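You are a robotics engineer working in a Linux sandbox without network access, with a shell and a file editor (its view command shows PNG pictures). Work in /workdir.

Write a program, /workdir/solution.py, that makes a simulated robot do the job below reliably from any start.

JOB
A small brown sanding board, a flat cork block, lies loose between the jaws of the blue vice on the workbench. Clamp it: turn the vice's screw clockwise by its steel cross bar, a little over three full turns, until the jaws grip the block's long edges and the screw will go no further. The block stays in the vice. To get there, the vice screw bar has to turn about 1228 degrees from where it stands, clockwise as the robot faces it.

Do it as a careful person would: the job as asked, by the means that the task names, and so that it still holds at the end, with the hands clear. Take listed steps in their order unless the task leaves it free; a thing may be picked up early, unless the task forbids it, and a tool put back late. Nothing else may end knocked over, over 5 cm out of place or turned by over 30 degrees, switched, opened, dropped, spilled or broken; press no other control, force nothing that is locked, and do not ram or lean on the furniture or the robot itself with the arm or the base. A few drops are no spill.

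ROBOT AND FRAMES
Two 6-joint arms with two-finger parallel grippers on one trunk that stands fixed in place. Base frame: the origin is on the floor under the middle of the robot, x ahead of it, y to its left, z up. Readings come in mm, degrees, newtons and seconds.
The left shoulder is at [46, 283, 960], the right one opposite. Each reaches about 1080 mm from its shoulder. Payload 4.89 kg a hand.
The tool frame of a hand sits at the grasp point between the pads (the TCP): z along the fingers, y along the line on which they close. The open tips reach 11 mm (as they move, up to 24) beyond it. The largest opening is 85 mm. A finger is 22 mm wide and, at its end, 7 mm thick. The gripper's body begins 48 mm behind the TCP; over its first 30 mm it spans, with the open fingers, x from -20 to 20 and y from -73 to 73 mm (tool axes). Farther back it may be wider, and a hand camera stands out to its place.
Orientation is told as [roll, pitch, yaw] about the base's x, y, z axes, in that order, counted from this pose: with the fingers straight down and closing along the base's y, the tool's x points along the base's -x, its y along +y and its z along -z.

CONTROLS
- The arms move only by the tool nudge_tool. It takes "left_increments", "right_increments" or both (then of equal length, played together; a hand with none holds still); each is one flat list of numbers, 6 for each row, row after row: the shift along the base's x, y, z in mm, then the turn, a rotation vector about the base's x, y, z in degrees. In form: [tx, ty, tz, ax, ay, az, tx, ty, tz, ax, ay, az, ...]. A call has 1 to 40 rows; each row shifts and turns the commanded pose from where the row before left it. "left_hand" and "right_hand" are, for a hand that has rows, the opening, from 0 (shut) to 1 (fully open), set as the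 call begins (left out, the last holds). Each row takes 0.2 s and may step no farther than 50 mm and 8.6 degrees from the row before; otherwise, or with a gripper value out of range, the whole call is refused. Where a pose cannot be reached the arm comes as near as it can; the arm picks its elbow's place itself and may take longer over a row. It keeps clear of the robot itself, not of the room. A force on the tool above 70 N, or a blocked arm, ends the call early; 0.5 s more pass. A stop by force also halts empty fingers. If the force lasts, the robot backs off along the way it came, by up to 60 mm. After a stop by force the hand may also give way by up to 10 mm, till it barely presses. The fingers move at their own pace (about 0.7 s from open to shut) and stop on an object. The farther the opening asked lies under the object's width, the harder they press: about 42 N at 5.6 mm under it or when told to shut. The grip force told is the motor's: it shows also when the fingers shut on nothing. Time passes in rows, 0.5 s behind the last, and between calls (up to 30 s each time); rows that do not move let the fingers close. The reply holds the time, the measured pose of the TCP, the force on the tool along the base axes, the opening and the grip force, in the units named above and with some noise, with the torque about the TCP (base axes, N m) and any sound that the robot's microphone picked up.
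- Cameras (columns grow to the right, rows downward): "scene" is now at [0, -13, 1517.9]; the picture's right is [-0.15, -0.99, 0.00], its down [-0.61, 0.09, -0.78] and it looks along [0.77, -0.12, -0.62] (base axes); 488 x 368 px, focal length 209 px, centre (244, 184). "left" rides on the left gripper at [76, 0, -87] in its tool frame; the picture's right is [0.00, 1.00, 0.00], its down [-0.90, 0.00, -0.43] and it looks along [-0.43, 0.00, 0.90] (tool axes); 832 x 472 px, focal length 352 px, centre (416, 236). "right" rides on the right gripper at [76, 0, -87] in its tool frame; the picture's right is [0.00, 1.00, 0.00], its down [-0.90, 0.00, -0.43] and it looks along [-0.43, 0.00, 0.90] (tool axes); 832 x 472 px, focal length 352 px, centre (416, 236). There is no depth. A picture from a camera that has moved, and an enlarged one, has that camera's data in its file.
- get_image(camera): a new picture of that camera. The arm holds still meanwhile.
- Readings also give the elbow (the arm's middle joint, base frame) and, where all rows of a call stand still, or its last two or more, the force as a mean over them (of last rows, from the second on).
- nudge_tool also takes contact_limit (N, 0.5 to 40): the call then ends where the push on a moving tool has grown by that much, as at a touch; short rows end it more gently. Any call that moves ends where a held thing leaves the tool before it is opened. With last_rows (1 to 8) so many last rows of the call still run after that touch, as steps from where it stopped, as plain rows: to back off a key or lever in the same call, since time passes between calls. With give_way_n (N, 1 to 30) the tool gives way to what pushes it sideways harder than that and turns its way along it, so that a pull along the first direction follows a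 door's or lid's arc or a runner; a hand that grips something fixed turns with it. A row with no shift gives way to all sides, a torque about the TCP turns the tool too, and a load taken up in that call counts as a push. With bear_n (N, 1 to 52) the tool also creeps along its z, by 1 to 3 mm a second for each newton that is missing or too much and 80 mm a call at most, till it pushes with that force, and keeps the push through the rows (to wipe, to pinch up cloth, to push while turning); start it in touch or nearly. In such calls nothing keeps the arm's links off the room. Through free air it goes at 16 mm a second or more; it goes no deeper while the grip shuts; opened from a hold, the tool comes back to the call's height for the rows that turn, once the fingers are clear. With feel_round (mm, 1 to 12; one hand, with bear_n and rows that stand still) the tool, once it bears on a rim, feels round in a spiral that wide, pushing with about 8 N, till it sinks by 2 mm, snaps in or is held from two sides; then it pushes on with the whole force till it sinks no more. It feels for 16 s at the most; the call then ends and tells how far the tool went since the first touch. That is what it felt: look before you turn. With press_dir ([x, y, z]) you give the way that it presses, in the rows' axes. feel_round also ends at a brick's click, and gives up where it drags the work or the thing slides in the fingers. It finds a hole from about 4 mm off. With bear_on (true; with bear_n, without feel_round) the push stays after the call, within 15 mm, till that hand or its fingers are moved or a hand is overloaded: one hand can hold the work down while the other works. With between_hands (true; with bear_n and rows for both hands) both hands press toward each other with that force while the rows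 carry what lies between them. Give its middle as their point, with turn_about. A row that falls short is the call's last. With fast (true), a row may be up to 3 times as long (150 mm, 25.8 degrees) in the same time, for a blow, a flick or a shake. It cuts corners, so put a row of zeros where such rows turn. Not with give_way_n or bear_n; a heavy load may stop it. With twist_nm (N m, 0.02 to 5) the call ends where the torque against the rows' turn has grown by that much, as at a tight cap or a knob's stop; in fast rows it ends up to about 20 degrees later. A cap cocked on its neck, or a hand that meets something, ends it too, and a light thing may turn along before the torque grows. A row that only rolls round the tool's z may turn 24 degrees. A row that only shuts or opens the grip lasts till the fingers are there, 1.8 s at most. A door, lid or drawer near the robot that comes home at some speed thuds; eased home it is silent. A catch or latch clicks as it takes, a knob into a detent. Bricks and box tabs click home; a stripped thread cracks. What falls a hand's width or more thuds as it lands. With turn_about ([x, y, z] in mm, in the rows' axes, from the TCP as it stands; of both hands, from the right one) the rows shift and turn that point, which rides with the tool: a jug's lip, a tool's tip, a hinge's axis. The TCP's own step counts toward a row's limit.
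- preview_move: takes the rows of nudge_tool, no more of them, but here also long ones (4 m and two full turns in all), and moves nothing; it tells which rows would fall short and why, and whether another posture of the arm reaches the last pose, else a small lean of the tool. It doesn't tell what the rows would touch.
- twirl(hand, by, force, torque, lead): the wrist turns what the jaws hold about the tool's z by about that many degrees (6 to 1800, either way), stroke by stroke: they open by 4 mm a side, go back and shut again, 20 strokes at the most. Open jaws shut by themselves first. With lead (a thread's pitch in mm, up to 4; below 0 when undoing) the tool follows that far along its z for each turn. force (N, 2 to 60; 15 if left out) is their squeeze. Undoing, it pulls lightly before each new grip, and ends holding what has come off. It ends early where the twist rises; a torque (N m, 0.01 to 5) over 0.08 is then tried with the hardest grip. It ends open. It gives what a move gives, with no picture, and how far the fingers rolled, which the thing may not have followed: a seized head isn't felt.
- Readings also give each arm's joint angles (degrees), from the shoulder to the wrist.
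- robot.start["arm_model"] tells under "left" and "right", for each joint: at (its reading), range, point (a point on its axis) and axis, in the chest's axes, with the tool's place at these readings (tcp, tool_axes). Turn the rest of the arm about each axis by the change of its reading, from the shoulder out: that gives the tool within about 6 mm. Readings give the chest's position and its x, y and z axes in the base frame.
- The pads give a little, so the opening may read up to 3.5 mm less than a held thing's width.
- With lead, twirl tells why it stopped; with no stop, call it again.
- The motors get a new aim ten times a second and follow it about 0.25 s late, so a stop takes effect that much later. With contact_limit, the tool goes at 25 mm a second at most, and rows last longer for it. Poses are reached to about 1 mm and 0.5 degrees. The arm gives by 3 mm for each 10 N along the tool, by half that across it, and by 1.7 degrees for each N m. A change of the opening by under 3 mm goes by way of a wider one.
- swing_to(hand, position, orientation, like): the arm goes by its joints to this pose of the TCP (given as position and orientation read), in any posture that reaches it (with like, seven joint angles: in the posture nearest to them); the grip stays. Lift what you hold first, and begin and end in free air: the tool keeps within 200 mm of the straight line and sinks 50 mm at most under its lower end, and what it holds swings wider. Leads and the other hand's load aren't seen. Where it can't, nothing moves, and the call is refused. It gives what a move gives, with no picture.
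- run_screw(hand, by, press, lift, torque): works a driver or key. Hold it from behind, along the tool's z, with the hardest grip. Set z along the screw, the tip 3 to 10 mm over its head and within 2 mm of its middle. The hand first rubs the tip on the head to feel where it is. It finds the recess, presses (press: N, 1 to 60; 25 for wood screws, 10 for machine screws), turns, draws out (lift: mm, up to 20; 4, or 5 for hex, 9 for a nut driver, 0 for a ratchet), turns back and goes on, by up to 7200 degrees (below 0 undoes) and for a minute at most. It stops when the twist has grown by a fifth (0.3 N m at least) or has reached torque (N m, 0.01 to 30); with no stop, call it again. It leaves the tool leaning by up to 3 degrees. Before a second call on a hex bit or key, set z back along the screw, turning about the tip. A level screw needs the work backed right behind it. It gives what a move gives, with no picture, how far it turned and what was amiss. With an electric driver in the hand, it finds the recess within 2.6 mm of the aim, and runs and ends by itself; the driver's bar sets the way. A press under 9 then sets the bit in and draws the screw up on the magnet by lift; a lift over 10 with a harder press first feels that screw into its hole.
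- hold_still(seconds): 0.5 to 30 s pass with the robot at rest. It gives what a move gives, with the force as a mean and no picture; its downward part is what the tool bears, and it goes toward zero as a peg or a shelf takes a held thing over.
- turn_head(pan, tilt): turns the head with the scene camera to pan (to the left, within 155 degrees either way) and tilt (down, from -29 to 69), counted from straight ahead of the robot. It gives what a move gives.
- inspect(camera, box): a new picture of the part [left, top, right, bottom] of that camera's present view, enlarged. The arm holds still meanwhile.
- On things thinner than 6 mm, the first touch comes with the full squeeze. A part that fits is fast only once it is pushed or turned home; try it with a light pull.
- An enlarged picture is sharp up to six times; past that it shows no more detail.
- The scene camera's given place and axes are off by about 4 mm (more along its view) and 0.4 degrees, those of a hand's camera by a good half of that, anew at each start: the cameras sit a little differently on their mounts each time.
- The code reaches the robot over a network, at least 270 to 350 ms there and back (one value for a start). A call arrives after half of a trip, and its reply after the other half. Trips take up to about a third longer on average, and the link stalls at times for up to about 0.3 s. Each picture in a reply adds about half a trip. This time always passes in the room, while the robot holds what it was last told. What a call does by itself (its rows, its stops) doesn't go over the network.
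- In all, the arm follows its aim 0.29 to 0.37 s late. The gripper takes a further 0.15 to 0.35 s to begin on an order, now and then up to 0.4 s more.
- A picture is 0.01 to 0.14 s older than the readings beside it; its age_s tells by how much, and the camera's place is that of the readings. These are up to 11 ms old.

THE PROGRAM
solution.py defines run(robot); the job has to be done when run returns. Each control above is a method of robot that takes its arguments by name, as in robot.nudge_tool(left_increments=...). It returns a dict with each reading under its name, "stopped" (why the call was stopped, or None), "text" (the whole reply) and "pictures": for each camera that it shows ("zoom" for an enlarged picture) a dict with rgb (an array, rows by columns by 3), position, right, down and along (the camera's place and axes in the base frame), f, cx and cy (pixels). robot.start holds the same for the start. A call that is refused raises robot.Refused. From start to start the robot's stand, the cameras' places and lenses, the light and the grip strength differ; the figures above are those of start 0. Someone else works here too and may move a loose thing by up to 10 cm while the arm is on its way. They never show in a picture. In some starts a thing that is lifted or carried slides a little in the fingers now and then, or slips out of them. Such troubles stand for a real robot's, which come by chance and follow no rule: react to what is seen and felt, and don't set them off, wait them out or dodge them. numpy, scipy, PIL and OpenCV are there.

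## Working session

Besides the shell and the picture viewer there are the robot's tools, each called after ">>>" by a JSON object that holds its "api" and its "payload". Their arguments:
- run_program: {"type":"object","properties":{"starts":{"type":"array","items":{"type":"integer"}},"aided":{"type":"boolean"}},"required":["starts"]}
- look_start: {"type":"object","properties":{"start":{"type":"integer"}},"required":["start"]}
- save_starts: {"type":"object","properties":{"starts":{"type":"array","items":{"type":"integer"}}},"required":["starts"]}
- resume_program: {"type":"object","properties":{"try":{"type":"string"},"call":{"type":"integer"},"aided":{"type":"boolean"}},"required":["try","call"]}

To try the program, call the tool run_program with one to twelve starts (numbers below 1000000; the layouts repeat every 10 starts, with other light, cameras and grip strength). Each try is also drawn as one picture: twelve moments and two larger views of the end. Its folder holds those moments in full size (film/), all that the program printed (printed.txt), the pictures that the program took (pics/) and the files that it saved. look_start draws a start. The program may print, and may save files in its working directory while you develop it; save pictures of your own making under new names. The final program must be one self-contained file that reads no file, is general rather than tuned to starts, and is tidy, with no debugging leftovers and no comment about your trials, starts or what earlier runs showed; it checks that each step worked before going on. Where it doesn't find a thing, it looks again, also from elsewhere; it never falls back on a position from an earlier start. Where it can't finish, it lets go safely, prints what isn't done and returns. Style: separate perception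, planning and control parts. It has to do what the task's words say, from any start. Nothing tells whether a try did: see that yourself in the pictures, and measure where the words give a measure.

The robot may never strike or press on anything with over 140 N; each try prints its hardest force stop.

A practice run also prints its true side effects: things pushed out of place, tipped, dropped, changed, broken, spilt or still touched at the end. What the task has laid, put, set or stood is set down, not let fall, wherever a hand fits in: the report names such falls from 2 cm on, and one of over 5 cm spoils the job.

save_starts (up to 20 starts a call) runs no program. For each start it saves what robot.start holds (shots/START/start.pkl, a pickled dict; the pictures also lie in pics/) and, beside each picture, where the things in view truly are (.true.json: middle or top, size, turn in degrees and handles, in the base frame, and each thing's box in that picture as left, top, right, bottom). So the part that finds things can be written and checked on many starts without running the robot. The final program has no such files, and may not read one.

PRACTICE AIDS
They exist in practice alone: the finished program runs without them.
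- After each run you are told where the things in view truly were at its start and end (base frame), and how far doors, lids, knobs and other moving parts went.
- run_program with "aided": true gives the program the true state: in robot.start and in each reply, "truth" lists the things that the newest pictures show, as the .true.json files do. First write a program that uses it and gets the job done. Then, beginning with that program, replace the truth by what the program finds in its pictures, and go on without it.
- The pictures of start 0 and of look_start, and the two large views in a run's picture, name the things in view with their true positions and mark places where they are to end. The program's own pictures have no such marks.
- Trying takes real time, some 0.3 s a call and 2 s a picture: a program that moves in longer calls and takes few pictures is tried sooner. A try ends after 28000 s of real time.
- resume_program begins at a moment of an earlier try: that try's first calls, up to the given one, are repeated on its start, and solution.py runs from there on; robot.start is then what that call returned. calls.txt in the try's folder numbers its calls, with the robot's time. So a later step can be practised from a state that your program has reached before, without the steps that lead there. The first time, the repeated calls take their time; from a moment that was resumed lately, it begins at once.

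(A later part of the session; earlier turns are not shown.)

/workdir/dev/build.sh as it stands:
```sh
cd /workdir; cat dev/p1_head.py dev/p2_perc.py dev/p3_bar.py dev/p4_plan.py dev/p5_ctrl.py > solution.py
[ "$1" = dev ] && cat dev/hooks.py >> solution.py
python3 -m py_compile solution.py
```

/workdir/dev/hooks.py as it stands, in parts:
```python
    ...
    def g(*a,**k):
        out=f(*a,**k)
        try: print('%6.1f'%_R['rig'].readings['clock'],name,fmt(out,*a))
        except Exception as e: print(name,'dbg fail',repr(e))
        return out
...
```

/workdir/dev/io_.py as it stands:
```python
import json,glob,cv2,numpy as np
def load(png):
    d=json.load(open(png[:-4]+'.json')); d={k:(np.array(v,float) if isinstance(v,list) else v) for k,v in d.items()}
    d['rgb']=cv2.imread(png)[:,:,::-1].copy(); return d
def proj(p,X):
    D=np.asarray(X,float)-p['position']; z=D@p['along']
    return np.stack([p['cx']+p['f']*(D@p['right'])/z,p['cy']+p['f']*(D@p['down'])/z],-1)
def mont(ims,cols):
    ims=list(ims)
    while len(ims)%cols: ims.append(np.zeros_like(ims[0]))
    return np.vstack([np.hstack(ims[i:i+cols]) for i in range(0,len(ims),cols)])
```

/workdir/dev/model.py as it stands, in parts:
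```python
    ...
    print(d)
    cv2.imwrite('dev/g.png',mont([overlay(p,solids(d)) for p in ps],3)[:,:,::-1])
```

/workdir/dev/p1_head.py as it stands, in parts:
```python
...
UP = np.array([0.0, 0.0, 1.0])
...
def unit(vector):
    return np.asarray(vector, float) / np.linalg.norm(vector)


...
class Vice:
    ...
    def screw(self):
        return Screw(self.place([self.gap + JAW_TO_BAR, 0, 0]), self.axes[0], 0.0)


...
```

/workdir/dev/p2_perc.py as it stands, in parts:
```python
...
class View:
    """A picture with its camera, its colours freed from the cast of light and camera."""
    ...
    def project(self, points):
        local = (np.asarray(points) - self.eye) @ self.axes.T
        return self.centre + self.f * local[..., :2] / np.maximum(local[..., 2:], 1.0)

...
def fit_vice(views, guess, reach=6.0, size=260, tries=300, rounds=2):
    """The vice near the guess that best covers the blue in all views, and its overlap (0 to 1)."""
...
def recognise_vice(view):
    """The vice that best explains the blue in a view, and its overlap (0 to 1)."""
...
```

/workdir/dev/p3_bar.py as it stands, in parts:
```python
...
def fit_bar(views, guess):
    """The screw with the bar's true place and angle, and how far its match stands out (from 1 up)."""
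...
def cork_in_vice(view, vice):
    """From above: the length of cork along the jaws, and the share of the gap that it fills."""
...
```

>>> {"api": "run_program", "payload": {"starts": [1,2,7], "aided": true}}

```text
start 1: the program ran to its end; ended at 247 s after 73 calls; force stops 0; side effects: none; picture: runs/009_start1/film.png
truly, at the start (base frame, mm): vice screw bar middle [540.0, -17.0, 926.0], turned to 3828.0 degrees (shut 0.0, open 200.0); sanding block middle [614.0, -91.0, 957.0], turned 45.0 degrees; vice jaw middle [593.0, -70.0, 950.0], slid to 63.8 (shut 0.0, open 80.0); black chopstick middle [529.0, -359.0, 883.0], turned -133.0 degrees; black chopstick middle [544.0, -375.0, 883.0], turned -134.0 degrees; red chopstick middle [578.0, -409.0, 883.0], turned -137.0 degrees; red chopstick middle [594.0, -424.0, 883.0], turned -138.0 degrees
truly, at the end (base frame, mm): vice screw bar middle [555.0, -31.0, 926.0], turned to 2609.5 degrees (shut 0.0, open 200.0); sanding block middle [622.0, -99.0, 957.0], turned 45.0 degrees; vice jaw middle [607.0, -84.0, 950.0], slid to 43.5 (shut 0.0, open 80.0); black chopstick middle [529.0, -359.0, 883.0], turned -133.0 degrees; black chopstick middle [544.0, -375.0, 883.0], turned -134.0 degrees; red chopstick middle [578.0, -409.0, 883.0], turned -137.0 degrees; red chopstick middle [594.0, -424.0, 883.0], turned -138.0 degrees
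truly, parts that move: vice screw bar turns from 0 (shut) to 200 (open) degrees: 3828 at the start, 2609.5 to 3828 on the way, 2609.5 at the end; vice jaw slides from 0 (shut) to 80 (open) mm: 63.8 at the start, 43.5 to 63.8 on the way, 43.5 at the end
  ,  0.14]), array([ 0.01, -0.  ,  0.05])), None)
 181.3 take_bar (True, np.float64(-89.4), (12.1, 12.8, array([ 0.43,  0.3 , -1.13]), array([ 0.03, -0.01,  0.03])))
 191.9 wind (np.float64(90.8), False, ('err', array([-0.79,  0.8 ,  0.56]), 'true turned', 1128.6), (12.1, 13.0, array([ 1.85, -0.38, -5.8 ]), array([ 0.04,  0.  , -0.04])), None)
 207.9 take_bar (True, np.float64(-89.2), (12.3, 11.2, array([ 1.19, -0.91, -0.35]), array([ 0.04, -0.01, -0.03])))
STOP stopped in row 13 (left hand): the force on the tool changed by as much as was asked; the commanded pose now lies on the row's line, as far along as the tool got
 213.8 wind (np.float64(-3.0), True, ('err', array([-0.82,  0.8 ,  0.56]), 'true turned', 1215.1), (12.3, 11.1, array([-1.33,  1.62,  3.88]), array([-0.03, -0.04, -0.02])), "stopped in row 13 (left hand): the force on the tool changed by as much as was asked; the commanded pose now lies on the row's line, as far along as the tool got")
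   tq 0.06 ang -3.04 1215.1 (85.6, 0.1, array([ 0.01, -0.28, -0.14]), array([ 0.02,  0.  , -0.03]))
   tq 0.37 ang -2.61 1215.1 (85.6, 0.1, array([ 0.4 , -4.58,  0.79]), array([ 0.  , -0.01, -0.01]))
   tq 1.10 ang -2.57 1215.1 (85.6, 0.2, array([ -2.86, -14.67,   1.13]), array([-0.04,  0.05, -0.1 ]))
   tq 1.64 ang -1.68 1215.8 (85.6, 0.1, array([ -1.75, -21.49,   0.59]), array([-0.12, -0.08, -0.08]))
   tq 2.18 ang -0.66 1216.7 (85.6, 0.6, array([ -2.8 , -28.4 ,   1.88]), array([-0.16,  0.  , -0.15]))
   tq 2.76 ang -0.02 1217.4 (85.6, 0.3, array([ -2.31, -37.01,   3.19]), array([-0.16, -0.  , -0.07]))
   tq 3.09 ang 0.41 1217.8 (85.6, 0.7, array([ -2.34, -40.9 ,   2.55]), array([-0.16,  0.03, -0.11]))
   tq 3.32 ang 0.63 1218.0 (85.6, 0.5, array([  0.61, -43.7 ,   1.26]), array([-0.1 ,  0.01, -0.02]))
   tq 3.59 ang 0.90 1218.2 (85.6, 0.6, array([ -0.77, -47.8 ,   0.01]), array([-0.09,  0.04, -0.04]))
   tq 3.64 ang 0.96 1218.3 (85.6, 1.0, array([ -1.99, -48.18,   0.98]), array([-0.06, -0.01, -0.11]))
   tq 3.86 ang 1.18 1218.5 (85.6, 0.0, array([ -2.17, -51.69,  -0.47]), array([-0.09, -0.01, -0.07]))
 238.8 push_tight (np.float64(1.2), True, ('err', array([-0.89,  0.8 ,  0.56]), 'true turned', 1218.5), (85.4, 0.1, array([-0.01, -0.35, -0.21]), array([-0.03,  0.02, -0.01])))
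 245.9 cork_in_vice (110.0, 1.0)
 245.9 survey_vice (('err', array([0.66, 1.7 , 4.1 ]), 'true turned', 1218.5), np.float64(134.98), 44.3, True)
Done: the screw came tight after 1219 degrees, and the jaws, 62 mm apart, hold the block.

start 2: the program ran to its end; ended at 235 s after 73 calls; force stops 0; side effects: none; picture: runs/009_start2/film.png
truly, at the start (base frame, mm): vice screw bar middle [505.0, -52.0, 926.0], turned to 3828.0 degrees (shut 0.0, open 200.0); sanding block middle [579.0, -127.0, 957.0], turned 45.0 degrees; vice jaw middle [558.0, -105.0, 950.0], slid to 63.8 (shut 0.0, open 80.0); black chopstick middle [493.0, -395.0, 883.0], turned -133.0 degrees; black chopstick middle [509.0, -410.0, 883.0], turned -134.0 degrees; red chopstick middle [543.0, -444.0, 883.0], turned -137.0 degrees; red chopstick middle [559.0, -460.0, 883.0], turned -138.0 degrees; wooden crate middle [792.0, -552.0, 985.0], turned -135.0 degrees; left finishing bench drawer middle [472.0, -537.0, 758.0], slid to 0.0 (shut 0.0, open 385.0)
truly, at the end (base frame, mm): vice screw bar middle [519.0, -67.0, 926.0], turned to 2609.6 degrees (shut 0.0, open 200.0); sanding block middle [587.0, -135.0, 957.0], turned 45.0 degrees; vice jaw middle [572.0, -120.0, 950.0], slid to 43.5 (shut 0.0, open 80.0); black chopstick middle [493.0, -395.0, 883.0], turned -133.0 degrees; black chopstick middle [509.0, -410.0, 883.0], turned -134.0 degrees; red chopstick middle [543.0, -444.0, 883.0], turned -137.0 degrees; red chopstick middle [559.0, -460.0, 883.0], turned -138.0 degrees
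truly, parts that move: vice screw bar turns from 0 (shut) to 200 (open) degrees: 3828 at the start, 2609.6 to 3828.7 on the way, 2609.6 at the end; vice jaw slides from 0 (shut) to 80 (open) mm: 63.8 at the start, 43.5 to 63.8 on the way, 43.5 at the end; left finishing bench drawer slides from 0 (shut) to 385 (open) mm: 0 at the start, 0 to 0 on the way, 0 at the end
.float64(90.0), False, ('err', array([ 2.84, -0.32,  0.01]), 'true turned', 948.3), (12.1, 17.8, array([-3.04, -1.81, -1.48]), array([ 0.08, -0.01, -0.04])), None)
 175.6 take_bar (True, np.float64(-90.0), (11.8, 17.7, array([ 0.21, -0.3 ,  0.35]), array([-0.07,  0.  ,  0.07])))
 185.8 wind (np.float64(89.5), False, ('err', array([ 2.68, -0.32,  0.01]), 'true turned', 1127.7), (11.8, 18.2, array([ 0.78, -1.  ,  0.22]), array([0.08, 0.05, 0.03])), None)
 200.8 take_bar (True, np.float64(-90.5), (11.9, 17.2, array([0.77, 0.81, 0.21]), array([0.09, 0.01, 0.02])))
STOP stopped in row 14 (left hand): the force on the tool changed by as much as was asked; the commanded pose now lies on the row's line, as far along as the tool got
 206.6 wind (np.float64(-2.1), True, ('err', array([ 2.62, -0.32,  0.01]), 'true turned', 1216.0), (11.9, 17.7, array([0.37, 3.48, 1.46]), array([-0.05, -0.04,  0.01])), "stopped in row 14 (left hand): the force on the tool changed by as much as was asked; the commanded pose now lies on the row's line, as far along as the tool got")
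   tq 0.02 ang -2.08 1215.9 (85.1, 0.1, array([-0.09, -0.29, -0.42]), array([-0.05,  0.03, -0.04]))
   tq 0.02 ang -2.08 1215.9 (85.1, 0.0, array([ 0.33, -0.84,  0.85]), array([-0.01,  0.04,  0.01]))
   tq 0.38 ang -1.52 1215.9 (85.1, 1.0, array([-0.7 , -5.9 , -1.19]), array([ 0.  , -0.01, -0.01]))
   tq 1.32 ang -1.47 1215.9 (85.7, 1.1, array([  0.54, -18.03,  -0.17]), array([-0.03, -0.02, -0.02]))
   tq 1.89 ang -0.97 1216.3 (85.7, 0.8, array([  1.02, -25.5 ,   0.57]), array([-0.04, -0.01, -0.02]))
   tq 2.44 ang -0.14 1217.0 (85.7, 1.2, array([  0.59, -32.35,   2.26]), array([-0.03,  0.02, -0.08]))
   tq 2.91 ang 0.52 1217.7 (85.7, 1.0, array([ -0.05, -39.79,   1.47]), array([-0.02,  0.02, -0.04]))
   tq 3.43 ang 1.07 1218.2 (85.7, 1.1, array([ -1.06, -45.84,   2.53]), array([-0.1 , -0.02, -0.15]))
   tq 3.65 ang 1.13 1218.4 (85.7, 0.9, array([ -0.3 , -49.53,   2.27]), array([-0.04,  0.01, -0.08]))
   tq 3.65 ang 1.13 1218.4 (85.7, 1.2, array([ -0.2 , -49.31,   2.48]), array([-0.05,  0.03, -0.09]))
 227.6 push_tight (np.float64(1.1), True, ('err', array([ 2.57, -0.32,  0.01]), 'true turned', 1218.4), (85.4, 0.1, array([-0.72, -0.98, -0.  ]), array([-0.01, -0.01,  0.02])))
 234.0 cork_in_vice (109.0, 1.0)
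 234.0 survey_vice (('err', array([-3.54,  4.39,  5.43]), 'true turned', 1218.4), np.float64(134.85), 43.8, True)
Done: the screw came tight after 1219 degrees, and the jaws, 62 mm apart, hold the block.

start 7: the program ran to its end; ended at 247 s after 74 calls; force stops 0; side effects: none; picture: runs/009_start7/film.png
truly, at the start (base frame, mm): vice screw bar middle [540.0, -17.0, 926.0], turned to 3828.0 degrees (shut 0.0, open 200.0); sanding block middle [614.0, -91.0, 957.0], turned 45.0 degrees; vice jaw middle [593.0, -70.0, 950.0], slid to 63.8 (shut 0.0, open 80.0); black chopstick middle [529.0, -359.0, 883.0], turned -133.0 degrees; black chopstick middle [544.0, -375.0, 883.0], turned -134.0 degrees; red chopstick middle [578.0, -409.0, 883.0], turned -137.0 degrees; red chopstick middle [594.0, -424.0, 883.0], turned -138.0 degrees
truly, at the end (base frame, mm): vice screw bar middle [555.0, -31.0, 926.0], turned to 2609.5 degrees (shut 0.0, open 200.0); sanding block middle [622.0, -99.0, 957.0], turned 45.0 degrees; vice jaw middle [607.0, -84.0, 950.0], slid to 43.5 (shut 0.0, open 80.0); black chopstick middle [529.0, -359.0, 883.0], turned -133.0 degrees; black chopstick middle [544.0, -375.0, 883.0], turned -134.0 degrees; red chopstick middle [578.0, -409.0, 883.0], turned -137.0 degrees; red chopstick middle [594.0, -424.0, 883.0], turned -138.0 degrees
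truly, parts that move: vice screw bar turns from 0 (shut) to 200 (open) degrees: 3828 at the start, 2609.5 to 3828 on the way, 2609.5 at the end; vice jaw slides from 0 (shut) to 80 (open) mm: 63.8 at the start, 43.5 to 63.8 on the way, 43.5 at the end
ay([ 0.07,  0.  , -0.  ])), None)
 182.8 take_bar (True, np.float64(-90.7), (12.1, 15.0, array([ 0.21,  0.4 , -0.78]), array([ 0.04,  0.05, -0.08])))
 193.2 wind (np.float64(89.7), False, ('err', array([-6.01,  0.3 ,  1.25]), 'true turned', 1127.0), (12.1, 15.2, array([ 1.41, -1.61, -2.83]), array([ 0.05, -0.03, -0.01])), None)
 209.7 take_bar (True, np.float64(-90.3), (12.0, 15.2, array([ 0.14, -0.1 , -0.28]), array([-0.03,  0.03,  0.03])))
STOP stopped in row 14 (left hand): the force on the tool changed by as much as was asked; the commanded pose now lies on the row's line, as far along as the tool got
 215.6 wind (np.float64(-2.2), True, ('err', array([-6.06,  0.3 ,  1.25]), 'true turned', 1215.6), (12.0, 14.6, array([-0.31,  2.6 , -1.38]), array([-0.  ,  0.01,  0.04])), "stopped in row 14 (left hand): the force on the tool changed by as much as was asked; the commanded pose now lies on the row's line, as far along as the tool got")
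   tq -0.03 ang -2.19 1215.6 (85.0, 0.2, array([-0.89, -0.32,  0.  ]), array([-0.01,  0.01, -0.01]))
   tq -0.03 ang -1.60 1215.6 (85.3, 0.2, array([ 1.09,  0.32, -0.14]), array([-0.03, -0.01,  0.02]))
   tq 0.73 ang -1.38 1215.6 (85.3, 1.4, array([ 0.19, -9.9 ,  0.33]), array([-0.12,  0.04, -0.03]))
   tq 1.50 ang -1.33 1215.7 (85.7, 1.8, array([  0.01, -20.65,   0.5 ]), array([-0.22,  0.  , -0.02]))
   tq 1.97 ang -0.44 1216.5 (85.7, 2.4, array([  0.4 , -27.14,   1.42]), array([-0.27, -0.03, -0.01]))
   tq 2.62 ang 0.17 1217.3 (85.7, 1.6, array([ -1.17, -35.86,   1.15]), array([-0.3 ,  0.02, -0.09]))
   tq 3.26 ang 1.05 1218.0 (85.7, 1.7, array([ -2.5 , -44.54,   1.83]), array([-0.41,  0.07, -0.14]))
   tq 3.34 ang 1.06 1218.1 (85.7, 1.8, array([ -0.66, -45.37,   1.78]), array([-0.41, -0.01, -0.09]))
   tq 3.67 ang 1.39 1218.4 (85.7, 2.3, array([ -1.8 , -49.72,  -1.24]), array([-0.33,  0.02, -0.14]))
   tq 3.62 ang 1.45 1218.4 (85.7, 1.7, array([ -0.57, -49.73,  -0.67]), array([-0.37, -0.  , -0.05]))
   tq 3.62 ang 1.51 1218.5 (85.7, 2.1, array([ -1.17, -49.63,   0.07]), array([-0.44, -0.03, -0.08]))
 239.7 push_tight (np.float64(1.5), True, ('err', array([-6.12,  0.3 ,  1.25]), 'true turned', 1218.5), (84.8, 0.0, array([-0.03, -1.21, -1.19]), array([-0.03, -0.01,  0.01])))
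 246.5 cork_in_vice (110.0, 0.9945162553858206)
 246.5 survey_vice (('err', array([-0.86,  5.23,  1.71]), 'true turned', 1218.5), np.float64(135.01), 44.5, True)
Done: the screw came tight after 1220 degrees, and the jaws, 63 mm apart, hold the block.
```

```bash
cd /workdir; sh dev/build.sh dev; cat >> solution.py <<'E'
def turn_until_tight(worker,screw): raise SystemExit
_run=run
def run(robot):
    import io,contextlib
    with open('log.txt','w') as f, contextlib.redirect_stdout(f):
        try: _run(robot)
        except SystemExit: pass
E
```

```text
(no output)
```

>>> {"api": "run_program", "payload": {"starts": [3,4,5,6,8,9,11,12,14,16,18,19], "aided": true}}

```text
start 3: the program ran to its end; ended at 32 s after 16 calls; force stops 0; side effects: none; picture: runs/010_start3/film.png
truly, at the start (base frame, mm): vice screw bar middle [540.0, -88.0, 926.0], turned to 3828.0 degrees (shut 0.0, open 200.0); sanding block middle [614.0, -162.0, 957.0], turned 45.0 degrees; black chopstick middle [544.0, -446.0, 883.0], turned -134.0 degrees; black chopstick middle [529.0, -430.0, 883.0], turned -133.0 degrees; red chopstick middle [578.0, -480.0, 883.0], turned -137.0 degrees; red chopstick middle [594.0, -495.0, 883.0], turned -138.0 degrees; vice jaw middle [593.0, -141.0, 950.0], slid to 63.8 (shut 0.0, open 80.0); wooden crate middle [827.0, -587.0, 985.0], turned -135.0 degrees; left finishing bench drawer middle [507.0, -573.0, 758.0], slid to 0.0 (shut 0.0, open 385.0)
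truly, at the end (base frame, mm): vice screw bar middle [540.0, -88.0, 926.0], turned to 3828.0 degrees (shut 0.0, open 200.0); sanding block middle [614.0, -162.0, 957.0], turned 45.0 degrees; vice jaw middle [593.0, -141.0, 950.0], slid to 63.8 (shut 0.0, open 80.0); black chopstick middle [529.0, -430.0, 883.0], turned -133.0 degrees; black chopstick middle [544.0, -446.0, 883.0], turned -134.0 degrees; red chopstick middle [578.0, -480.0, 883.0], turned -137.0 degrees; red chopstick middle [594.0, -495.0, 883.0], turned -138.0 degrees
truly, parts that move: vice screw bar turns from 0 (shut) to 200 (open) degrees: 3828 at the start, 3828 to 3828 on the way, 3828 at the end; vice jaw slides from 0 (shut) to 80 (open) mm: 63.8 at the start, 63.8 to 63.8 on the way, 63.8 at the end; left finishing bench drawer slides from 0 (shut) to 385 (open) mm: 0 at the start, 0 to 0 on the way, 0 at the end

start 4: the program ran to its end; ended at 31 s after 16 calls; force stops 0; side effects: none; picture: runs/010_start4/film.png
truly, at the start (base frame, mm): vice screw bar middle [540.0, -17.0, 926.0], turned to 3828.0 degrees (shut 0.0, open 200.0); sanding block middle [614.0, -91.0, 957.0], turned 45.0 degrees; vice jaw middle [593.0, -70.0, 950.0], slid to 63.8 (shut 0.0, open 80.0); black chopstick middle [529.0, -359.0, 883.0], turned -133.0 degrees; black chopstick middle [544.0, -375.0, 883.0], turned -134.0 degrees; red chopstick middle [578.0, -409.0, 883.0], turned -137.0 degrees; red chopstick middle [594.0, -424.0, 883.0], turned -138.0 degrees
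truly, at the end (base frame, mm): vice screw bar middle [540.0, -17.0, 926.0], turned to 3828.0 degrees (shut 0.0, open 200.0); sanding block middle [614.0, -91.0, 957.0], turned 45.0 degrees; vice jaw middle [593.0, -70.0, 950.0], slid to 63.8 (shut 0.0, open 80.0); black chopstick middle [529.0, -359.0, 883.0], turned -133.0 degrees; black chopstick middle [544.0, -375.0, 883.0], turned -134.0 degrees; red chopstick middle [578.0, -409.0, 883.0], turned -137.0 degrees; red chopstick middle [594.0, -424.0, 883.0], turned -138.0 degrees
truly, parts that move: vice screw bar turns from 0 (shut) to 200 (open) degrees: 3828 at the start, 3828 to 3828 on the way, 3828 at the end; vice jaw slides from 0 (shut) to 80 (open) mm: 63.8 at the start, 63.8 to 63.8 on the way, 63.8 at the end

start 5: the program ran to its end; ended at 31 s after 16 calls; force stops 0; side effects: none; picture: runs/010_start5/film.png
truly, at the start (base frame, mm): vice screw bar middle [505.0, -52.0, 926.0], turned to 3828.0 degrees (shut 0.0, open 200.0); sanding block middle [579.0, -127.0, 957.0], turned 45.0 degrees; vice jaw middle [558.0, -105.0, 950.0], slid to 63.8 (shut 0.0, open 80.0); black chopstick middle [493.0, -395.0, 883.0], turned -133.0 degrees; black chopstick middle [509.0, -410.0, 883.0], turned -134.0 degrees; red chopstick middle [543.0, -444.0, 883.0], turned -137.0 degrees; red chopstick middle [559.0, -460.0, 883.0], turned -138.0 degrees
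truly, at the end (base frame, mm): vice screw bar middle [505.0, -52.0, 926.0], turned to 3828.0 degrees (shut 0.0, open 200.0); sanding block middle [579.0, -127.0, 957.0], turned 45.0 degrees; vice jaw middle [558.0, -105.0, 950.0], slid to 63.8 (shut 0.0, open 80.0); black chopstick middle [493.0, -395.0, 883.0], turned -133.0 degrees; black chopstick middle [509.0, -410.0, 883.0], turned -134.0 degrees; red chopstick middle [543.0, -444.0, 883.0], turned -137.0 degrees; red chopstick middle [559.0, -460.0, 883.0], turned -138.0 degrees
truly, parts that move: vice screw bar turns from 0 (shut) to 200 (open) degrees: 3828 at the start, 3828 to 3828 on the way, 3828 at the end; vice jaw slides from 0 (shut) to 80 (open) mm: 63.8 at the start, 63.8 to 63.8 on the way, 63.8 at the end

start 6: the program ran to its end; ended at 29 s after 15 calls; force stops 0; side effects: none; picture: runs/010_start6/film.png
truly, at the start (base frame, mm): vice screw bar middle [540.0, -88.0, 926.0], turned to 3828.0 degrees (shut 0.0, open 200.0); sanding block middle [614.0, -162.0, 957.0], turned 45.0 degrees; vice jaw middle [593.0, -141.0, 950.0], slid to 63.8 (shut 0.0, open 80.0); black chopstick middle [529.0, -430.0, 883.0], turned -133.0 degrees; black chopstick middle [544.0, -446.0, 883.0], turned -134.0 degrees; red chopstick middle [578.0, -480.0, 883.0], turned -137.0 degrees; red chopstick middle [594.0, -495.0, 883.0], turned -138.0 degrees; wooden crate middle [827.0, -587.0, 985.0], turned -135.0 degrees
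truly, at the end (base frame, mm): vice screw bar middle [540.0, -88.0, 926.0], turned to 3828.0 degrees (shut 0.0, open 200.0); sanding block middle [614.0, -162.0, 957.0], turned 45.0 degrees; vice jaw middle [593.0, -141.0, 950.0], slid to 63.8 (shut 0.0, open 80.0); black chopstick middle [529.0, -430.0, 883.0], turned -133.0 degrees; black chopstick middle [544.0, -446.0, 883.0], turned -134.0 degrees; red chopstick middle [578.0, -480.0, 883.0], turned -137.0 degrees; red chopstick middle [594.0, -495.0, 883.0], turned -138.0 degrees
truly, parts that move: vice screw bar turns from 0 (shut) to 200 (open) degrees: 3828 at the start, 3828 to 3828 on the way, 3828 at the end; vice jaw slides from 0 (shut) to 80 (open) mm: 63.8 at the start, 63.8 to 63.8 on the way, 63.8 at the end

start 8: the program ran to its end; ended at 29 s after 15 calls; force stops 0; side effects: none; picture: runs/010_start8/film.png
truly, at the start (base frame, mm): vice screw bar middle [505.0, -52.0, 926.0], turned to 3828.0 degrees (shut 0.0, open 200.0); sanding block middle [579.0, -127.0, 957.0], turned 45.0 degrees; vice jaw middle [558.0, -105.0, 950.0], slid to 63.8 (shut 0.0, open 80.0); black chopstick middle [493.0, -395.0, 883.0], turned -133.0 degrees; black chopstick middle [509.0, -410.0, 883.0], turned -134.0 degrees; red chopstick middle [543.0, -444.0, 883.0], turned -137.0 degrees; red chopstick middle [559.0, -460.0, 883.0], turned -138.0 degrees
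truly, at the end (base frame, mm): vice screw bar middle [505.0, -52.0, 926.0], turned to 3828.0 degrees (shut 0.0, open 200.0); sanding block middle [579.0, -127.0, 957.0], turned 45.0 degrees; vice jaw middle [558.0, -105.0, 950.0], slid to 63.8 (shut 0.0, open 80.0); black chopstick middle [493.0, -395.0, 883.0], turned -133.0 degrees; black chopstick middle [509.0, -410.0, 883.0], turned -134.0 degrees; red chopstick middle [543.0, -444.0, 883.0], turned -137.0 degrees; red chopstick middle [559.0, -460.0, 883.0], turned -138.0 degrees
truly, parts that move: vice screw bar turns from 0 (shut) to 200 (open) degrees: 3828 at the start, 3828 to 3828 on the way, 3828 at the end; vice jaw slides from 0 (shut) to 80 (open) mm: 63.8 at the start, 63.8 to 63.8 on the way, 63.8 at the end

start 9: the program ran to its end; ended at 30 s after 16 calls; force stops 0; side effects: none; picture: runs/010_start9/film.png
truly, at the start (base frame, mm): vice screw bar middle [540.0, -88.0, 926.0], turned to 3828.0 degrees (shut 0.0, open 200.0); sanding block middle [614.0, -162.0, 957.0], turned 45.0 degrees; black chopstick middle [529.0, -430.0, 883.0], turned -133.0 degrees; black chopstick middle [544.0, -446.0, 883.0], turned -134.0 degrees; vice jaw middle [593.0, -141.0, 950.0], slid to 63.8 (shut 0.0, open 80.0); red chopstick middle [578.0, -480.0, 883.0], turned -137.0 degrees; red chopstick middle [594.0, -495.0, 883.0], turned -138.0 degrees; wooden crate middle [827.0, -587.0, 985.0], turned -135.0 degrees; left finishing bench drawer middle [507.0, -573.0, 758.0], slid to 0.0 (shut 0.0, open 385.0)
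truly, at the end (base frame, mm): vice screw bar middle [540.0, -88.0, 926.0], turned to 3828.0 degrees (shut 0.0, open 200.0); sanding block middle [614.0, -162.0, 957.0], turned 45.0 degrees; vice jaw middle [593.0, -141.0, 950.0], slid to 63.8 (shut 0.0, open 80.0); black chopstick middle [529.0, -430.0, 883.0], turned -133.0 degrees; black chopstick middle [544.0, -446.0, 883.0], turned -134.0 degrees; red chopstick middle [578.0, -480.0, 883.0], turned -137.0 degrees; red chopstick middle [594.0, -495.0, 883.0], turned -138.0 degrees
truly, parts that move: vice screw bar turns from 0 (shut) to 200 (open) degrees: 3828 at the start, 3828 to 3828 on the way, 3828 at the end; vice jaw slides from 0 (shut) to 80 (open) mm: 63.8 at the start, 63.8 to 63.8 on the way, 63.8 at the end; left finishing bench drawer slides from 0 (shut) to 385 (open) mm: 0 at the start, 0 to 0 on the way, 0 at the end

start 11: the program ran to its end; ended at 29 s after 15 calls; force stops 0; side effects: none; picture: runs/010_start11/film.png
truly, at the start (base frame, mm): vice screw bar middle [540.0, -17.0, 926.0], turned to 3828.0 degrees (shut 0.0, open 200.0); sanding block middle [614.0, -91.0, 957.0], turned 45.0 degrees; vice jaw middle [593.0, -70.0, 950.0], slid to 63.8 (shut 0.0, open 80.0); black chopstick middle [529.0, -359.0, 883.0], turned -133.0 degrees; black chopstick middle [544.0, -375.0, 883.0], turned -134.0 degrees; red chopstick middle [578.0, -409.0, 883.0], turned -137.0 degrees; red chopstick middle [594.0, -424.0, 883.0], turned -138.0 degrees
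truly, at the end (base frame, mm): vice screw bar middle [540.0, -17.0, 926.0], turned to 3828.0 degrees (shut 0.0, open 200.0); sanding block middle [614.0, -91.0, 957.0], turned 45.0 degrees; vice jaw middle [593.0, -70.0, 950.0], slid to 63.8 (shut 0.0, open 80.0); black chopstick middle [529.0, -359.0, 883.0], turned -133.0 degrees; black chopstick middle [544.0, -375.0, 883.0], turned -134.0 degrees; red chopstick middle [578.0, -409.0, 883.0], turned -137.0 degrees; red chopstick middle [594.0, -424.0, 883.0], turned -138.0 degrees
truly, parts that move: vice screw bar turns from 0 (shut) to 200 (open) degrees: 3828 at the start, 3828 to 3828 on the way, 3828 at the end; vice jaw slides from 0 (shut) to 80 (open) mm: 63.8 at the start, 63.8 to 63.8 on the way, 63.8 at the end

start 12: the program ran to its end; ended at 30 s after 16 calls; force stops 0; side effects: none; picture: runs/010_start12/film.png
truly, at the start (base frame, mm): vice screw bar middle [505.0, -52.0, 926.0], turned to 3828.0 degrees (shut 0.0, open 200.0); sanding block middle [579.0, -127.0, 957.0], turned 45.0 degrees; vice jaw middle [558.0, -105.0, 950.0], slid to 63.8 (shut 0.0, open 80.0); black chopstick middle [493.0, -395.0, 883.0], turned -133.0 degrees; black chopstick middle [509.0, -410.0, 883.0], turned -134.0 degrees; red chopstick middle [543.0, -444.0, 883.0], turned -137.0 degrees; red chopstick middle [559.0, -460.0, 883.0], turned -138.0 degrees; wooden crate middle [792.0, -552.0, 985.0], turned -135.0 degrees
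truly, at the end (base frame, mm): vice screw bar middle [505.0, -52.0, 926.0], turned to 3828.0 degrees (shut 0.0, open 200.0); sanding block middle [579.0, -127.0, 957.0], turned 45.0 degrees; vice jaw middle [558.0, -105.0, 950.0], slid to 63.8 (shut 0.0, open 80.0); black chopstick middle [493.0, -395.0, 883.0], turned -133.0 degrees; black chopstick middle [509.0, -410.0, 883.0], turned -134.0 degrees; red chopstick middle [543.0, -444.0, 883.0], turned -137.0 degrees; red chopstick middle [559.0, -460.0, 883.0], turned -138.0 degrees
truly, parts that move: vice screw bar turns from 0 (shut) to 200 (open) degrees: 3828 at the start, 3828 to 3828 on the way, 3828 at the end; vice jaw slides from 0 (shut) to 80 (open) mm: 63.8 at the start, 63.8 to 63.8 on the way, 63.8 at the end

start 14: the program ran to its end; ended at 32 s after 16 calls; force stops 0; side effects: none; picture: runs/010_start14/film.png
truly, at the start (base frame, mm): vice screw bar middle [540.0, -17.0, 926.0], turned to 3828.0 degrees (shut 0.0, open 200.0); sanding block middle [614.0, -91.0, 957.0], turned 45.0 degrees; vice jaw middle [593.0, -70.0, 950.0], slid to 63.8 (shut 0.0, open 80.0); black chopstick middle [529.0, -359.0, 883.0], turned -133.0 degrees; black chopstick middle [544.0, -375.0, 883.0], turned -134.0 degrees; red chopstick middle [578.0, -409.0, 883.0], turned -137.0 degrees; red chopstick middle [594.0, -424.0, 883.0], turned -138.0 degrees; wooden crate middle [827.0, -516.0, 985.0], turned -135.0 degrees
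truly, at the end (base frame, mm): vice screw bar middle [540.0, -17.0, 926.0], turned to 3828.0 degrees (shut 0.0, open 200.0); sanding block middle [614.0, -91.0, 957.0], turned 45.0 degrees; vice jaw middle [593.0, -70.0, 950.0], slid to 63.8 (shut 0.0, open 80.0); black chopstick middle [529.0, -359.0, 883.0], turned -133.0 degrees; black chopstick middle [544.0, -375.0, 883.0], turned -134.0 degrees; red chopstick middle [578.0, -409.0, 883.0], turned -137.0 degrees; red chopstick middle [594.0, -424.0, 883.0], turned -138.0 degrees
truly, parts that move: vice screw bar turns from 0 (shut) to 200 (open) degrees: 3828 at the start, 3828 to 3828 on the way, 3828 at the end; vice jaw slides from 0 (shut) to 80 (open) mm: 63.8 at the start, 63.8 to 63.8 on the way, 63.8 at the end

start 16: the program ran to its end; ended at 31 s after 16 calls; force stops 0; side effects: none; picture: runs/010_start16/film.png
truly, at the start (base frame, mm): vice screw bar middle [540.0, -88.0, 926.0], turned to 3828.0 degrees (shut 0.0, open 200.0); sanding block middle [614.0, -162.0, 957.0], turned 45.0 degrees; vice jaw middle [593.0, -141.0, 950.0], slid to 63.8 (shut 0.0, open 80.0); black chopstick middle [529.0, -430.0, 883.0], turned -133.0 degrees; black chopstick middle [544.0, -446.0, 883.0], turned -134.0 degrees; red chopstick middle [578.0, -480.0, 883.0], turned -137.0 degrees; red chopstick middle [594.0, -495.0, 883.0], turned -138.0 degrees
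truly, at the end (base frame, mm): vice screw bar middle [540.0, -88.0, 926.0], turned to 3828.0 degrees (shut 0.0, open 200.0); sanding block middle [614.0, -162.0, 957.0], turned 45.0 degrees; vice jaw middle [593.0, -141.0, 950.0], slid to 63.8 (shut 0.0, open 80.0); black chopstick middle [529.0, -430.0, 883.0], turned -133.0 degrees; black chopstick middle [544.0, -446.0, 883.0], turned -134.0 degrees; red chopstick middle [578.0, -480.0, 883.0], turned -137.0 degrees; red chopstick middle [594.0, -495.0, 883.0], turned -138.0 degrees
truly, parts that move: vice screw bar turns from 0 (shut) to 200 (open) degrees: 3828 at the start, 3828 to 3828 on the way, 3828 at the end; vice jaw slides from 0 (shut) to 80 (open) mm: 63.8 at the start, 63.8 to 63.8 on the way, 63.8 at the end

start 18: the program ran to its end; ended at 32 s after 16 calls; force stops 0; side effects: none; picture: runs/010_start18/film.png
truly, at the start (base frame, mm): vice screw bar middle [505.0, -52.0, 926.0], turned to 3828.0 degrees (shut 0.0, open 200.0); sanding block middle [579.0, -127.0, 957.0], turned 45.0 degrees; vice jaw middle [558.0, -105.0, 950.0], slid to 63.8 (shut 0.0, open 80.0); black chopstick middle [493.0, -395.0, 883.0], turned -133.0 degrees; black chopstick middle [509.0, -410.0, 883.0], turned -134.0 degrees; red chopstick middle [543.0, -444.0, 883.0], turned -137.0 degrees; red chopstick middle [559.0, -460.0, 883.0], turned -138.0 degrees; wooden crate middle [792.0, -552.0, 985.0], turned -135.0 degrees
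truly, at the end (base frame, mm): vice screw bar middle [505.0, -52.0, 926.0], turned to 3828.0 degrees (shut 0.0, open 200.0); sanding block middle [579.0, -127.0, 957.0], turned 45.0 degrees; vice jaw middle [558.0, -105.0, 950.0], slid to 63.8 (shut 0.0, open 80.0); black chopstick middle [493.0, -395.0, 883.0], turned -133.0 degrees; black chopstick middle [509.0, -410.0, 883.0], turned -134.0 degrees; red chopstick middle [543.0, -444.0, 883.0], turned -137.0 degrees; red chopstick middle [559.0, -460.0, 883.0], turned -138.0 degrees
truly, parts that move: vice screw bar turns from 0 (shut) to 200 (open) degrees: 3828 at the start, 3828 to 3828 on the way, 3828 at the end; vice jaw slides from 0 (shut) to 80 (open) mm: 63.8 at the start, 63.8 to 63.8 on the way, 63.8 at the end

start 19: the program ran to its end; ended at 32 s after 16 calls; force stops 0; side effects: none; picture: runs/010_start19/film.png
truly, at the start (base frame, mm): vice screw bar middle [540.0, -88.0, 926.0], turned to 3828.0 degrees (shut 0.0, open 200.0); sanding block middle [614.0, -162.0, 957.0], turned 45.0 degrees; vice jaw middle [593.0, -141.0, 950.0], slid to 63.8 (shut 0.0, open 80.0); black chopstick middle [529.0, -430.0, 883.0], turned -133.0 degrees; black chopstick middle [544.0, -446.0, 883.0], turned -134.0 degrees; red chopstick middle [578.0, -480.0, 883.0], turned -137.0 degrees; red chopstick middle [594.0, -495.0, 883.0], turned -138.0 degrees
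truly, at the end (base frame, mm): vice screw bar middle [540.0, -88.0, 926.0], turned to 3828.0 degrees (shut 0.0, open 200.0); sanding block middle [614.0, -162.0, 957.0], turned 45.0 degrees; vice jaw middle [593.0, -141.0, 950.0], slid to 63.8 (shut 0.0, open 80.0); black chopstick middle [529.0, -430.0, 883.0], turned -133.0 degrees; black chopstick middle [544.0, -446.0, 883.0], turned -134.0 degrees; red chopstick middle [578.0, -480.0, 883.0], turned -137.0 degrees; red chopstick middle [594.0, -495.0, 883.0], turned -138.0 degrees
truly, parts that move: vice screw bar turns from 0 (shut) to 200 (open) degrees: 3828 at the start, 3828 to 3828 on the way, 3828 at the end; vice jaw slides from 0 (shut) to 80 (open) mm: 63.8 at the start, 63.8 to 63.8 on the way, 63.8 at the end
```

```bash
cd /workdir; ls runs/010_start3/pics | grep png | tr '\n' ' '; cat > dev/t4.py <<'E'
exec(open('dev/p1_head.py').read()+open('dev/p2_perc.py').read()+open('dev/p3_bar.py').read())
from io_ import load,mont
import glob,re
np.set_printoptions(precision=1,suppress=True,linewidth=200,sign=' ')
n=unit([-1,1,0]); AX=np.array([n,np.cross(UP,n),UP])
C=[np.array([540.2,-87.7,926]),np.array([540.2,-17,926]),np.array([504.8,-52.3,926])]
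ims=[]
for d in sorted(glob.glob('runs/010_start*')+glob.glob('runs/009_start*')):
    k=int(d.split('start')[1]); c=C[k%10%3]
    F=lambda s:[f for f in sorted(glob.glob(d+f'/pics/*_{s}.png')) if '000_' not in f]
    v0,o0=recognise_vice(View(load(F('zoom')[0]),False))
    top=[View(load(f),True) for f in F('right')[:2]]; fr=[View(load(f),True) for f in F('left')[:3]]
    v1,o1=fit_vice(top,v0,rounds=3); v2,o2=fit_vice(fr,v1)
    s,q=fit_bar(fr,v1.screw); s2,q2=fit_bar(fr,replace(v1.screw,hub=v2.screw.hub))
    print('%2d'%k,'%.2f'%o0,AX@(v0.screw.hub-c),'| top %.2f %.1f %.1f'%(o1,v1.yaw,v1.gap),AX@(v1.screw.hub-c),np.array(cork_in_vice(top[-1],v1))*[1,100],'| fr %.2f'%o2,AX@(v2.screw.hub-c),'| bar',AX@(s.hub-c),'%.1f %.2f'%(s.angle,q),AX@(s2.hub-c),'%.1f %.2f'%(s2.angle,q2))
    im=load(F('left')[0])['rgb']
    for sg in (1,-1): cv2.circle(im,tuple(int(x) for x in fr[0].project(s2.hub+sg*77*s2.spoke)),12,(255,255,0),1)
    cv2.circle(im,tuple(int(x) for x in fr[0].project(s2.hub+13*s2.out)),3,(255,255,0),-1)
    ims.append(im[40:340,270:570])
cv2.imwrite('dev/g.png',mont(ims,5)[:,:,::-1])
E
python3 dev/t4.py
```

```text
000_left.png 000_right.png 000_scene.png 001_scene.png 002_zoom.png 006_right.png 008_right.png 015_left.png 017_left.png 020_left.png  1 0.90 [ -1.1  -8.9 -15.2] | top 0.93 135.2 65.4 [ 1.2  1.   2.2] [ 110.  100.] | fr 0.77 [-1.6  1.1  0.1] | bar [-0.9  0.3  0.6] 42.6 2.01 [-0.9  0.3  0.5] 42.6 1.81
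 2 0.89 [-15.5  -1.6  -2.2] | top 0.92 135.0 65.0 [-3.3  4.7  3.5] [ 109.  100.] | fr 0.79 [ 1.4 -1.3 -1.1] | bar [ 2.4  0.   0. ] 42.1 2.35 [ 6.3 -2.3 -1. ] 42.0 2.06
 7 0.89 [-7.7 -6.6 -5.5] | top 0.93 135.2 65.5 [-0.4  4.3  0.7] [ 110.    99.9] | fr 0.79 [-7.3 -0.7  0.9] | bar [-6.2 -0.2  1.2] 41.3 2.22 [-6.1 -0.2  1.3] 41.3 1.86
11 0.90 [-2.5 -5.5 -4.7] | top 0.93 134.8 64.9 [-1.3 -0.1  0.3] [ 109.  100.] | fr 0.80 [ 2.5  0.6  0.5] | bar [ 3.4  0.4  0.7] 42.3 1.95 [ 3.4  0.4  0.7] 42.3 1.92
12 0.88 [ -8.   -8.4 -13.3] | top 0.93 135.0 65.5 [-2.5  3.9 -0.8] [ 110.  100.] | fr 0.73 [-1.2  0.7 -1.8] | bar [ 2.6 -1.3 -1. ] 42.6 1.99 [ 0.4 -0.3  1.1] 41.9 1.78
14 0.88 [-1.2 -9.  -8.6] | top 0.93 135.0 65.3 [-1.2  3.2 -2.1] [ 109.  100.] | fr 0.76 [-7.6  1.1  2. ] | bar [-5.4  0.9 -0.4] 41.9 2.04 [-11.4   1.5   3. ] 42.2 1.86
16 0.88 [ 0.2 -0.8 -6. ] | top 0.93 134.9 64.9 [-0.6 -0.1  1.5] [ 110.  100.] | fr 0.78 [-3.4 -0.9  0. ] | bar [-0.2 -3.2 -0.5] 41.8 2.01 [-0.2 -3.3 -0.5] 42.0 1.89
18 0.90 [-7.9 -0.  -1.6] | top 0.92 135.2 65.2 [-2.8 -1.5 -6.1] [ 110.  100.] | fr 0.74 [ 1.8 -1.7 -2.4] | bar [ 0.1 -0.3 -2.5] 40.3 1.76 [ 7.  -3.  -0.4] 42.2 1.87
19 0.89 [-17.5  -9.9 -10.6] | top 0.92 135.2 65.2 [ 0.3  4.8  1.9] [ 108.    99.8] | fr 0.77 [-4.5 -0.9  3. ] | bar [ 0.6  2.   3.3] 42.5 2.11 [-5.3 -1.3  2.5] 42.2 1.93
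 3 0.89 [ -6.8  -7.1 -10.3] | top 0.93 135.3 65.9 [ 2.9  2.1 -1.8] [ 110.  100.] | fr 0.80 [-3.8  0.2  1.9] | bar [-3.1 -0.2  1. ] 42.0 2.56 [-3.1 -0.2  1. ] 42.0 1.97
 4 0.91 [-2.8  0.3  2.4] | top 0.92 135.1 65.1 [-3.3  3.3 -4.7] [ 110.  100.] | fr 0.80 [-6.  -0.2  0.9] | bar [-3.4 -0.   1.8] 41.8 2.56 [-3.9 -0.4  1.4] 41.8 1.94
 5 0.89 [-6.5 -0.6 -5.9] | top 0.93 135.1 65.3 [-2.3 -0.8 -1.1] [ 110.    99.9] | fr 0.76 [-0.4  1.3 -0.3] | bar [-1.6  1.1  2.5] 42.1 1.89 [-2.3  1.1  2.4] 42.1 1.90
 6 0.89 [ -8.  -11.2 -10.8] | top 0.92 134.9 65.2 [-3.2  0.6 -0.6] [ 109.  100.] | fr 0.80 [-6.   0.5  0. ] | bar [-1.8  1.   1.1] 42.0 2.05 [-1.8  1.   1.1] 41.9 1.86
 8 0.91 [ -6.2  -1.5 -13.8] | top 0.93 135.1 65.5 [-1.4 -2.1 -5.4] [ 110.  100.] | fr 0.80 [-3.2  0.1  0.2] | bar [ 1.3 -1.6 -0.8] 41.8 2.65 [ 0.8  0.8  1.8] 41.8 1.87
 9 0.90 [-12.6  -5.7  -2.2] | top 0.93 135.0 66.0 [-0.6 -0.8 -6.4] [ 110.    99.6] | fr 0.77 [-1.4  2.3  2.6] | bar [-1.3  1.2 -0.6] 41.9 2.30 [-7.8  1.5  3.3] 42.2 1.99
```

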